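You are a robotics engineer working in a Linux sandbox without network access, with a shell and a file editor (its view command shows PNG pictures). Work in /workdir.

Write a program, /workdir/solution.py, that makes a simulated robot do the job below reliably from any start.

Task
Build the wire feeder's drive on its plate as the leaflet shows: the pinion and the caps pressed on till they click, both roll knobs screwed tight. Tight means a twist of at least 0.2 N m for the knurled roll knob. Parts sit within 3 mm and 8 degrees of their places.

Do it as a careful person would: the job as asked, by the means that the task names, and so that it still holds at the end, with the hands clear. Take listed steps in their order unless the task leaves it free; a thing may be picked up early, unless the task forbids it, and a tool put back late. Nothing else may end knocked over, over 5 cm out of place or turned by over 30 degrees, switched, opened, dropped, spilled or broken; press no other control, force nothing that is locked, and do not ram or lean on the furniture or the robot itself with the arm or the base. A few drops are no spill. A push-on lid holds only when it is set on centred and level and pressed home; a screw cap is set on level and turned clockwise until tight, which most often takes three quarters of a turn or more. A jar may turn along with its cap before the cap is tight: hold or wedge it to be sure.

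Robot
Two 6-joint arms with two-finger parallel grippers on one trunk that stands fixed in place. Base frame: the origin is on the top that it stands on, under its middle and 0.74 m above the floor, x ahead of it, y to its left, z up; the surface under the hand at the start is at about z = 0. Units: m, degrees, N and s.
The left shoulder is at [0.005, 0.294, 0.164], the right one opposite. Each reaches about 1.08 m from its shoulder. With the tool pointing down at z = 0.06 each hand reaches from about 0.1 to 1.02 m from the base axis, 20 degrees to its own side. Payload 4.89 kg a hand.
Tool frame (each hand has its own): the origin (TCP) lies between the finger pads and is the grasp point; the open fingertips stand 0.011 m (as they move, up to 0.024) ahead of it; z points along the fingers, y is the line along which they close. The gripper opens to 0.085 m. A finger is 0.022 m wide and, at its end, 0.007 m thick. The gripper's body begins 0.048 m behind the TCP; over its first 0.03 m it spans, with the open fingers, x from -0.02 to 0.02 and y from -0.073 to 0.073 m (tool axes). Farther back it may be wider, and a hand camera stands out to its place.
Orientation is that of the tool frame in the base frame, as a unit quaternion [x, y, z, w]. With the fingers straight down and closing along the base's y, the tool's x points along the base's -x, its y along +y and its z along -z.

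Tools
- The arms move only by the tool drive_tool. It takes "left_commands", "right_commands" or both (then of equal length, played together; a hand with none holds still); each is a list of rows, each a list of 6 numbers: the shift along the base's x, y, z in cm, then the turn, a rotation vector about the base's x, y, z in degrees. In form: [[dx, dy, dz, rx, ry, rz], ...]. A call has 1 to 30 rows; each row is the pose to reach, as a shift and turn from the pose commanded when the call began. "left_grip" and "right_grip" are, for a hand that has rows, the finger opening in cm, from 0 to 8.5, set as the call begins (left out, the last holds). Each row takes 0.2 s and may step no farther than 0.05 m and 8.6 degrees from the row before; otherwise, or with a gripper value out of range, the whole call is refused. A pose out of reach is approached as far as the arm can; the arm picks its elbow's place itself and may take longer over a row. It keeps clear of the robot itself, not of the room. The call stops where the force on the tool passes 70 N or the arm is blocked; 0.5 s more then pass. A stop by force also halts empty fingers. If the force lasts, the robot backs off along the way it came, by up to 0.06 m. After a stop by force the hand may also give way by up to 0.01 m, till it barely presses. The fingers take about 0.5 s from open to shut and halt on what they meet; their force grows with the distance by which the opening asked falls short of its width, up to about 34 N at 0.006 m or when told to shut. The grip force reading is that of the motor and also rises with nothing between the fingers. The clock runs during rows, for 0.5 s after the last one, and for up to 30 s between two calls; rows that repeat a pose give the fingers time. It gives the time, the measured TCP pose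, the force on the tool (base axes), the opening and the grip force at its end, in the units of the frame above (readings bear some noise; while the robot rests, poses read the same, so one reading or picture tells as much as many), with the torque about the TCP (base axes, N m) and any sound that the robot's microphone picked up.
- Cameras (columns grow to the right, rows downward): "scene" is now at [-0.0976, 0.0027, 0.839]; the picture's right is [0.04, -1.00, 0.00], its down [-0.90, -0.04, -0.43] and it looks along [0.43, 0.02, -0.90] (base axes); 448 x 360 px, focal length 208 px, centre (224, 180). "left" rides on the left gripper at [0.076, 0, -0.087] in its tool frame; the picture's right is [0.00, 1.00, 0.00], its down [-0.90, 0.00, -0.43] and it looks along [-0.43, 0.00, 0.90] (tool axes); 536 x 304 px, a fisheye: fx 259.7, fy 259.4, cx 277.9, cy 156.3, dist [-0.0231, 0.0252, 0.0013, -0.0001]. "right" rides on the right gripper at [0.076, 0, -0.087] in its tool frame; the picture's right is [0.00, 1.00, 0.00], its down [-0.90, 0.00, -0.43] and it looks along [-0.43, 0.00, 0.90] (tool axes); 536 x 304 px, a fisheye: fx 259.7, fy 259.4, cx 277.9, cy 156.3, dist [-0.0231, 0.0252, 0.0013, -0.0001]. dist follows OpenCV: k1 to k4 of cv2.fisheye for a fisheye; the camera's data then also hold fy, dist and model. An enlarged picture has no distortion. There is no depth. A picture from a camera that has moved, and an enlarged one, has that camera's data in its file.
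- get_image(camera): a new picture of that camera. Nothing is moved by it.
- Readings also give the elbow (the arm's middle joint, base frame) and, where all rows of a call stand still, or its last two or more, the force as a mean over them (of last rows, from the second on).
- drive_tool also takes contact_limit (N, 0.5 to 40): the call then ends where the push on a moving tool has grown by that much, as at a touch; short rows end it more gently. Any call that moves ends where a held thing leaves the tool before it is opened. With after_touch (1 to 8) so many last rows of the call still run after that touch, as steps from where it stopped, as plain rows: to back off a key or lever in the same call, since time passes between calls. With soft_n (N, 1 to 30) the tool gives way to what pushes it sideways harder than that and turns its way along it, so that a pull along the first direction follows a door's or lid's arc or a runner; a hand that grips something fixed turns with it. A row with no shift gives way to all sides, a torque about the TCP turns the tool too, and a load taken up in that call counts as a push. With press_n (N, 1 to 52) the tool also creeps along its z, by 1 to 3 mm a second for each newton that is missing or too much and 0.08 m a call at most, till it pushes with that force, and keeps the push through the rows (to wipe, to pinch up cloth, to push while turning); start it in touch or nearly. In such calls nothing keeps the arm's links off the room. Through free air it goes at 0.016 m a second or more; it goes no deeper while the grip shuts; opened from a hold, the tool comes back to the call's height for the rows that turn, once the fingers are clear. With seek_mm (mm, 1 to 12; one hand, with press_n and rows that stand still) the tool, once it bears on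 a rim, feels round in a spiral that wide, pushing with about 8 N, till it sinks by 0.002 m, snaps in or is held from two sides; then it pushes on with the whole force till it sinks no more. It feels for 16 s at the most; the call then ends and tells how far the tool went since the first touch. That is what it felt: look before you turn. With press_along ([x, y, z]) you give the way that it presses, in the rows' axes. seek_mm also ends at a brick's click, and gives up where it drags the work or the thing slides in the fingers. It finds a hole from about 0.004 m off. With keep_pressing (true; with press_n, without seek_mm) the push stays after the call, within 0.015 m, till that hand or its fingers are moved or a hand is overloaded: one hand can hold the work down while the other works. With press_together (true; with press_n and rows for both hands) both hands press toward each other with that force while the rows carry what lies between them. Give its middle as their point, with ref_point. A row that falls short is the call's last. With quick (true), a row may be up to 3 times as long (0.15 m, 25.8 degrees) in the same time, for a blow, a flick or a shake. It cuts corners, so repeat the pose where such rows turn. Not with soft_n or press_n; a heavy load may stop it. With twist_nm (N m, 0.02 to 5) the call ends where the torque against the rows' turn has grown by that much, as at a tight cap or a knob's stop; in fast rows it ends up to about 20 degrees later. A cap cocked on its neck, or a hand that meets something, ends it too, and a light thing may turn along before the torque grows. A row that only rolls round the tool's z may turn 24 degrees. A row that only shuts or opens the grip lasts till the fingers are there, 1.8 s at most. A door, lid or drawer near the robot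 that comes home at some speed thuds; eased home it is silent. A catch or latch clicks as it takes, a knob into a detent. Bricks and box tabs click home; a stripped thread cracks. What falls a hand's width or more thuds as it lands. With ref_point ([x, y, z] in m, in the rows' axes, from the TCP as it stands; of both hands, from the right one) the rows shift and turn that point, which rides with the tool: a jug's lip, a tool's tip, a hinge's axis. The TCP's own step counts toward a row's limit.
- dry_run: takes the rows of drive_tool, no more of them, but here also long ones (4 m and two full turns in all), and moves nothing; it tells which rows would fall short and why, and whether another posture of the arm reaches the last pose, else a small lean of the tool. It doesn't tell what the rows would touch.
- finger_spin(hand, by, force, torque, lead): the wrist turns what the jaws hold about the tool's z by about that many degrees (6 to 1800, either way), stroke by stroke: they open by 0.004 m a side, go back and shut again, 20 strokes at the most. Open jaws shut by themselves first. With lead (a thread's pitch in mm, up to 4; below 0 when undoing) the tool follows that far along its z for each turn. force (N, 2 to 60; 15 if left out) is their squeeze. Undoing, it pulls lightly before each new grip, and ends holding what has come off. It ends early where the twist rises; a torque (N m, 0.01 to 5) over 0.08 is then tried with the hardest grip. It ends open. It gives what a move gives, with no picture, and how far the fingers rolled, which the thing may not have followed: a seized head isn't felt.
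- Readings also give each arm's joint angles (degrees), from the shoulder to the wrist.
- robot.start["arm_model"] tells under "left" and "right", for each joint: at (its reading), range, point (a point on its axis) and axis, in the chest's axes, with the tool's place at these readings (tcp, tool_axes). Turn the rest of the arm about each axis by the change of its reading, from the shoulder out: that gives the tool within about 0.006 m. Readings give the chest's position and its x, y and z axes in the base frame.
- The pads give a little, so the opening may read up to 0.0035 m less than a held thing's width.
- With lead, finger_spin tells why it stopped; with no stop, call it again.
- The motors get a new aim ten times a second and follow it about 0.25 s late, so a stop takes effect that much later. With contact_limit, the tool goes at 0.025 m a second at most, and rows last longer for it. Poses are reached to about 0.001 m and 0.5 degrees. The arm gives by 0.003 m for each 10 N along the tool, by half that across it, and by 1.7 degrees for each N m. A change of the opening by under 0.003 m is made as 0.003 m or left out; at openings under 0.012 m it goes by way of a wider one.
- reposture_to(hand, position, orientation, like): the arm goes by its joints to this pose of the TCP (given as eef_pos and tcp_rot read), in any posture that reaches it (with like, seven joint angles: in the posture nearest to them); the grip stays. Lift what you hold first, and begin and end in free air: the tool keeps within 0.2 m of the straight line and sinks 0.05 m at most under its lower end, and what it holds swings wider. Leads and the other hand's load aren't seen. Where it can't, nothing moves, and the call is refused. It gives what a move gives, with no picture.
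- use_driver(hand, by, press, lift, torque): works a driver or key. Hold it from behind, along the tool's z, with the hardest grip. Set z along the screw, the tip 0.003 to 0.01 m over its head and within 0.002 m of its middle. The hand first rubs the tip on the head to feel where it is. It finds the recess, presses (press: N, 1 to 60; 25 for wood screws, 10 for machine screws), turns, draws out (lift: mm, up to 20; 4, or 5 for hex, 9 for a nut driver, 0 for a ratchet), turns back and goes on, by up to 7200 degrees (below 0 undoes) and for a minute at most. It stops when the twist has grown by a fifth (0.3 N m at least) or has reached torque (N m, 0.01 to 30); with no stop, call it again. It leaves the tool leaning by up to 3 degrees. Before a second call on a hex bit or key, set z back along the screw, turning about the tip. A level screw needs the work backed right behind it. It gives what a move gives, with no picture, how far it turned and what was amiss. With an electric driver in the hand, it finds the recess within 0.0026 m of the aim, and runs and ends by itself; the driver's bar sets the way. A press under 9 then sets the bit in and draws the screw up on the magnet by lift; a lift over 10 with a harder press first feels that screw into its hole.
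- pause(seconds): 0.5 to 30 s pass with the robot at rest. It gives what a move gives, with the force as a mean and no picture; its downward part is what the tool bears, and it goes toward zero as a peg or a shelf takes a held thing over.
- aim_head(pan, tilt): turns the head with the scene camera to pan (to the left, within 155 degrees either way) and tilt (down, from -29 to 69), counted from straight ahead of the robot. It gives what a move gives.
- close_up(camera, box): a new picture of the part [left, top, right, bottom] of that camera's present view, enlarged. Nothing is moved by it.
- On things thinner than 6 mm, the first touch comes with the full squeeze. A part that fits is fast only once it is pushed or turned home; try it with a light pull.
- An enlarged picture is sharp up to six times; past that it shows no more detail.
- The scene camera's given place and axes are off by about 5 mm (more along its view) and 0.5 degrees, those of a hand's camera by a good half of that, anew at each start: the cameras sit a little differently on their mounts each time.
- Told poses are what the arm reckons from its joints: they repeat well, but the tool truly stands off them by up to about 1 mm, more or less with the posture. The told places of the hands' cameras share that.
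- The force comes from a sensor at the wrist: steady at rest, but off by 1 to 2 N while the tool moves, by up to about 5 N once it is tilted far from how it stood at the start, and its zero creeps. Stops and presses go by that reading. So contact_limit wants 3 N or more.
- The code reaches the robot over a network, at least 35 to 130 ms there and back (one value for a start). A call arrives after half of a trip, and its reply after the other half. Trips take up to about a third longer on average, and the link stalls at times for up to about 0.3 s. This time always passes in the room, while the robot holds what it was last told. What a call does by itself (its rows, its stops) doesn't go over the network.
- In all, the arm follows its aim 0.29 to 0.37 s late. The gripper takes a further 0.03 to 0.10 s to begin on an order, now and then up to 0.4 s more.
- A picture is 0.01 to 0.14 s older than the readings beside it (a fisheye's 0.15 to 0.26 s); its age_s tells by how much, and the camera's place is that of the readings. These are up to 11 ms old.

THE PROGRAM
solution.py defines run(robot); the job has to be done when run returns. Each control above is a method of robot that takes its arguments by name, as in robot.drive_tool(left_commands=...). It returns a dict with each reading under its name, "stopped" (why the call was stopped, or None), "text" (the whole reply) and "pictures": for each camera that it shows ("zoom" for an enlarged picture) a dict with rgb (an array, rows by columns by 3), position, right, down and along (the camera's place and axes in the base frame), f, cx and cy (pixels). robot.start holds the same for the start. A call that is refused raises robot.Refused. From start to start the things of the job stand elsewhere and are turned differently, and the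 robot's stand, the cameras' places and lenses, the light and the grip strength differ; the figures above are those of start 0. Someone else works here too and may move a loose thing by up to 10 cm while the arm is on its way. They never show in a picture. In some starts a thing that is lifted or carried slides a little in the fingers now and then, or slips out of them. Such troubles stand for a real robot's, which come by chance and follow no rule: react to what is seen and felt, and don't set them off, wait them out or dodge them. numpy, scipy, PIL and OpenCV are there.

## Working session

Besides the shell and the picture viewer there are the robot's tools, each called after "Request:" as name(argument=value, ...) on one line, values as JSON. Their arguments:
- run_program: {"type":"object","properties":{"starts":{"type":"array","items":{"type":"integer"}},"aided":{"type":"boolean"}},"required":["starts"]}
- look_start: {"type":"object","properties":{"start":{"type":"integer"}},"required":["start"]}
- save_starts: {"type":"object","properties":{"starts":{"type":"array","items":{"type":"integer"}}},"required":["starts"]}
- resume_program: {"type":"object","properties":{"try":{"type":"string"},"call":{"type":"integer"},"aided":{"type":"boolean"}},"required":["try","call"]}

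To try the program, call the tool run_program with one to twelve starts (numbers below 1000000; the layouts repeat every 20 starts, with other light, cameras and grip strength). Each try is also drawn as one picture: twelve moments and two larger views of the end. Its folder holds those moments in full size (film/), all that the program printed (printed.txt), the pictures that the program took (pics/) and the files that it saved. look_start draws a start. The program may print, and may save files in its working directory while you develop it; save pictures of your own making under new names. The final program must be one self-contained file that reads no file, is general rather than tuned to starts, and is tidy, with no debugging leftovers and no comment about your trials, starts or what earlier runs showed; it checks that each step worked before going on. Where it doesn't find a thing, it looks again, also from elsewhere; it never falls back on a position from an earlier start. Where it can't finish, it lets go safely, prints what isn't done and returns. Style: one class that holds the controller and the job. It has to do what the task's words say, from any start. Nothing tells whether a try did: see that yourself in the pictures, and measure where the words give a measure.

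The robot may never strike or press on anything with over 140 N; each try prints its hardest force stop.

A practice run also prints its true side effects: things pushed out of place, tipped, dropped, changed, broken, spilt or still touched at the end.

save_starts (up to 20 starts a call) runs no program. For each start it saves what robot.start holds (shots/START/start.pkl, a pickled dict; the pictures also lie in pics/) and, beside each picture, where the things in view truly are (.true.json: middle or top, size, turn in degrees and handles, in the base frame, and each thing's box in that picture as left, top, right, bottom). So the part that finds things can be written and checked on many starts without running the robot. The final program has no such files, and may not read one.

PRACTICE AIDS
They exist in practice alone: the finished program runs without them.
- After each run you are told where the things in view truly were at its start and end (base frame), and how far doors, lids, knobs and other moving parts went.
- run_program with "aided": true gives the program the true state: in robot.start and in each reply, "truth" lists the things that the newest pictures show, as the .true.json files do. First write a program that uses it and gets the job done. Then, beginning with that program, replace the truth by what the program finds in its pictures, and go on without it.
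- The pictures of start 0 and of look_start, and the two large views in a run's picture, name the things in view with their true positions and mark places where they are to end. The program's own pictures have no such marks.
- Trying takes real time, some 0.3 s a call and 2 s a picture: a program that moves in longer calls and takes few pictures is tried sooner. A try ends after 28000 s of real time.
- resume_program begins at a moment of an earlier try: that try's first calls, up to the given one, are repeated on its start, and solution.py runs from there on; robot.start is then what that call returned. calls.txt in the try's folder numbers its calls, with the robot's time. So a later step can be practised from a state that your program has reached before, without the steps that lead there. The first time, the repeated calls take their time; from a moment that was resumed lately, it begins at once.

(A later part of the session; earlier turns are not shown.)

View /workdir/tmp/a.png

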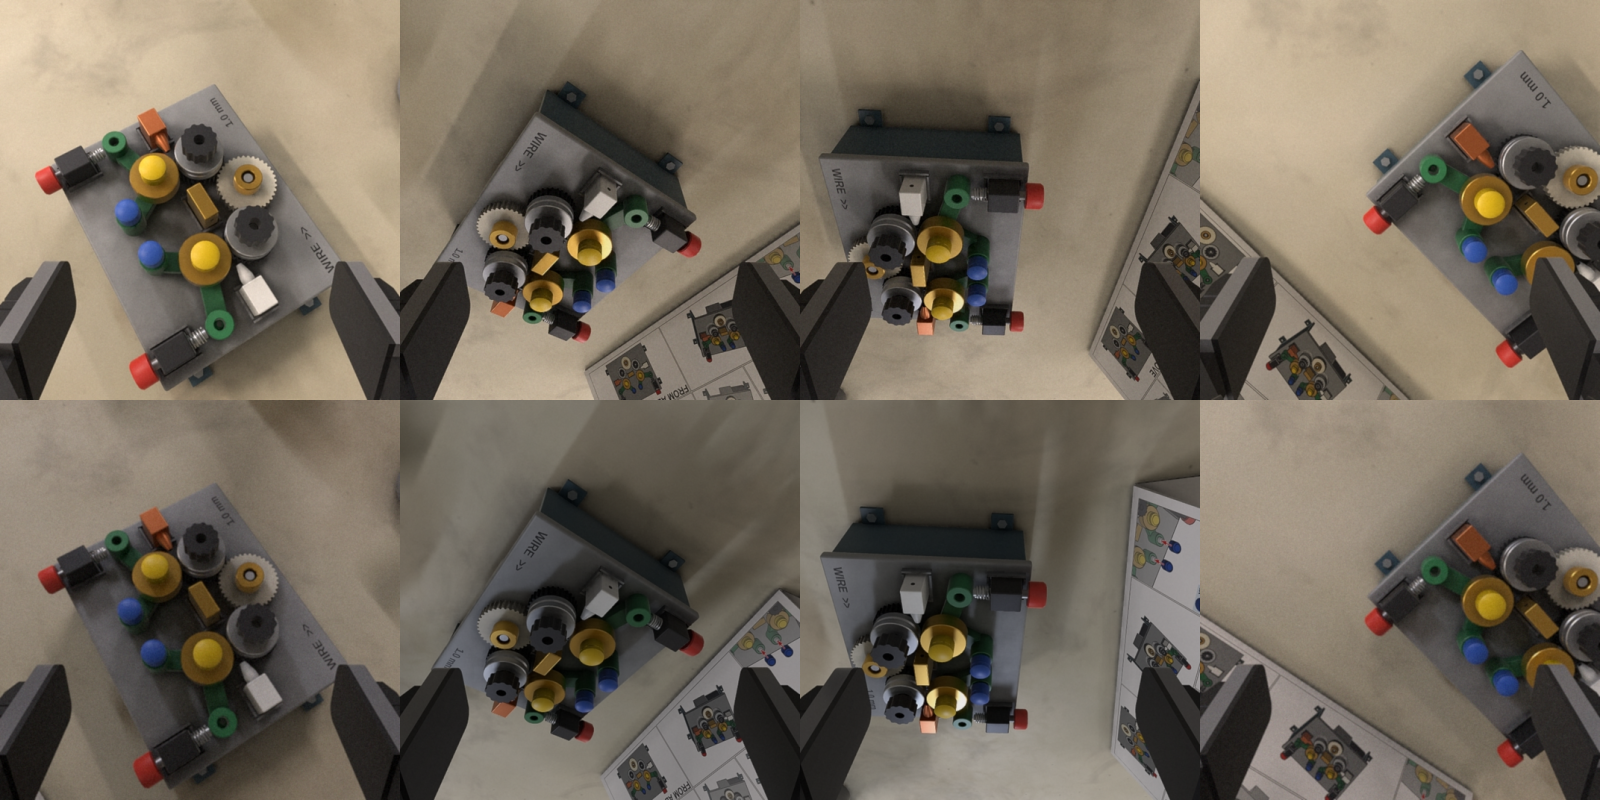

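```bash
cd /workdir && cmp solution.py main.py && echo same; python3 -c "import ast;t=ast.parse(open('solution.py').read());print([type(n).__name__+':'+getattr(n,'name','') for n in t.body if isinstance(n,(ast.ClassDef,ast.FunctionDef))])"; wc -l solution.py; grep -nE "open\(|truth|pickle|imwrite|imread" solution.py | head
```

```text
same
['FunctionDef:pose', 'FunctionDef:turn', 'FunctionDef:flat', 'FunctionDef:yaw_of', 'FunctionDef:moved', 'FunctionDef:inverse', 'FunctionDef:spun', 'FunctionDef:nudged', 'FunctionDef:unit', 'FunctionDef:loft', 'FunctionDef:ring', 'FunctionDef:post', 'FunctionDef:rod', 'FunctionDef:rectangle', 'FunctionDef:block', 'FunctionDef:bores', 'FunctionDef:toothed', 'FunctionDef:shape', 'FunctionDef:hidden', 'FunctionDef:view_of', 'FunctionDef:pixels', 'FunctionDef:landing', 'FunctionDef:coarser', 'FunctionDef:silhouette', 'FunctionDef:inside', 'FunctionDef:sample', 'FunctionDef:toned', 'FunctionDef:contour', 'FunctionDef:edge_axes', 'FunctionDef:pixel_size', 'FunctionDef:find_edges', 'FunctionDef:misfit', 'FunctionDef:solve', 'FunctionDef:edge_field', 'FunctionDef:agreement', 'FunctionDef:search', 'FunctionDef:fit', 'FunctionDef:distance', 'FunctionDef:pocket', 'FunctionDef:pin', 'FunctionDef:plate_shape', 'FunctionDef:disc', 'FunctionDef:cap', 'FunctionDef:nosed_guide', 'FunctionDef:tensioner', 'FunctionDef:lever', 'FunctionDef:lever_grips', 'FunctionDef:grip', 'FunctionDef:attitudes', 'FunctionDef:kind', 'FunctionDef:seat', 'FunctionDef:tip_reach', 'FunctionDef:hand_shape', 'FunctionDef:upper_arm_shape', 'FunctionDef:colour_labels', 'FunctionDef:likeness', 'FunctionDef:grown', 'FunctionDef:on_mask', 'FunctionDef:shown', 'FunctionDef:colour_support', 'FunctionDef:peaks', 'FunctionDef:over_plate', 'FunctionDef:middle_of', 'FunctionDef:close_to',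 'FunctionDef:standing', 'FunctionDef:clash', 'FunctionDef:distinct', 'FunctionDef:trials_round', 'FunctionDef:snapped', 'FunctionDef:bench_pixels', 'FunctionDef:sharp_pixels', 'FunctionDef:outline_masks', 'FunctionDef:direction', 'FunctionDef:spot_standing', 'FunctionDef:fallen_score', 'FunctionDef:refined', 'FunctionDef:spot_fallen', 'FunctionDef:cuts_in', 'FunctionDef:triangulate', 'FunctionDef:bore_contrast', 'FunctionDef:coil_contrast', 'FunctionDef:locate', 'FunctionDef:find_plate', 'FunctionDef:fit_plate', 'FunctionDef:find_leaflet', 'FunctionDef:stance', 'FunctionDef:frame_of', 'FunctionDef:stance_of', 'FunctionDef:lifted', 'FunctionDef:divided', 'FunctionDef:righting', 'FunctionDef:check', 'ClassDef:WireDriveBuilder', 'FunctionDef:run']
1663 solution.py
```

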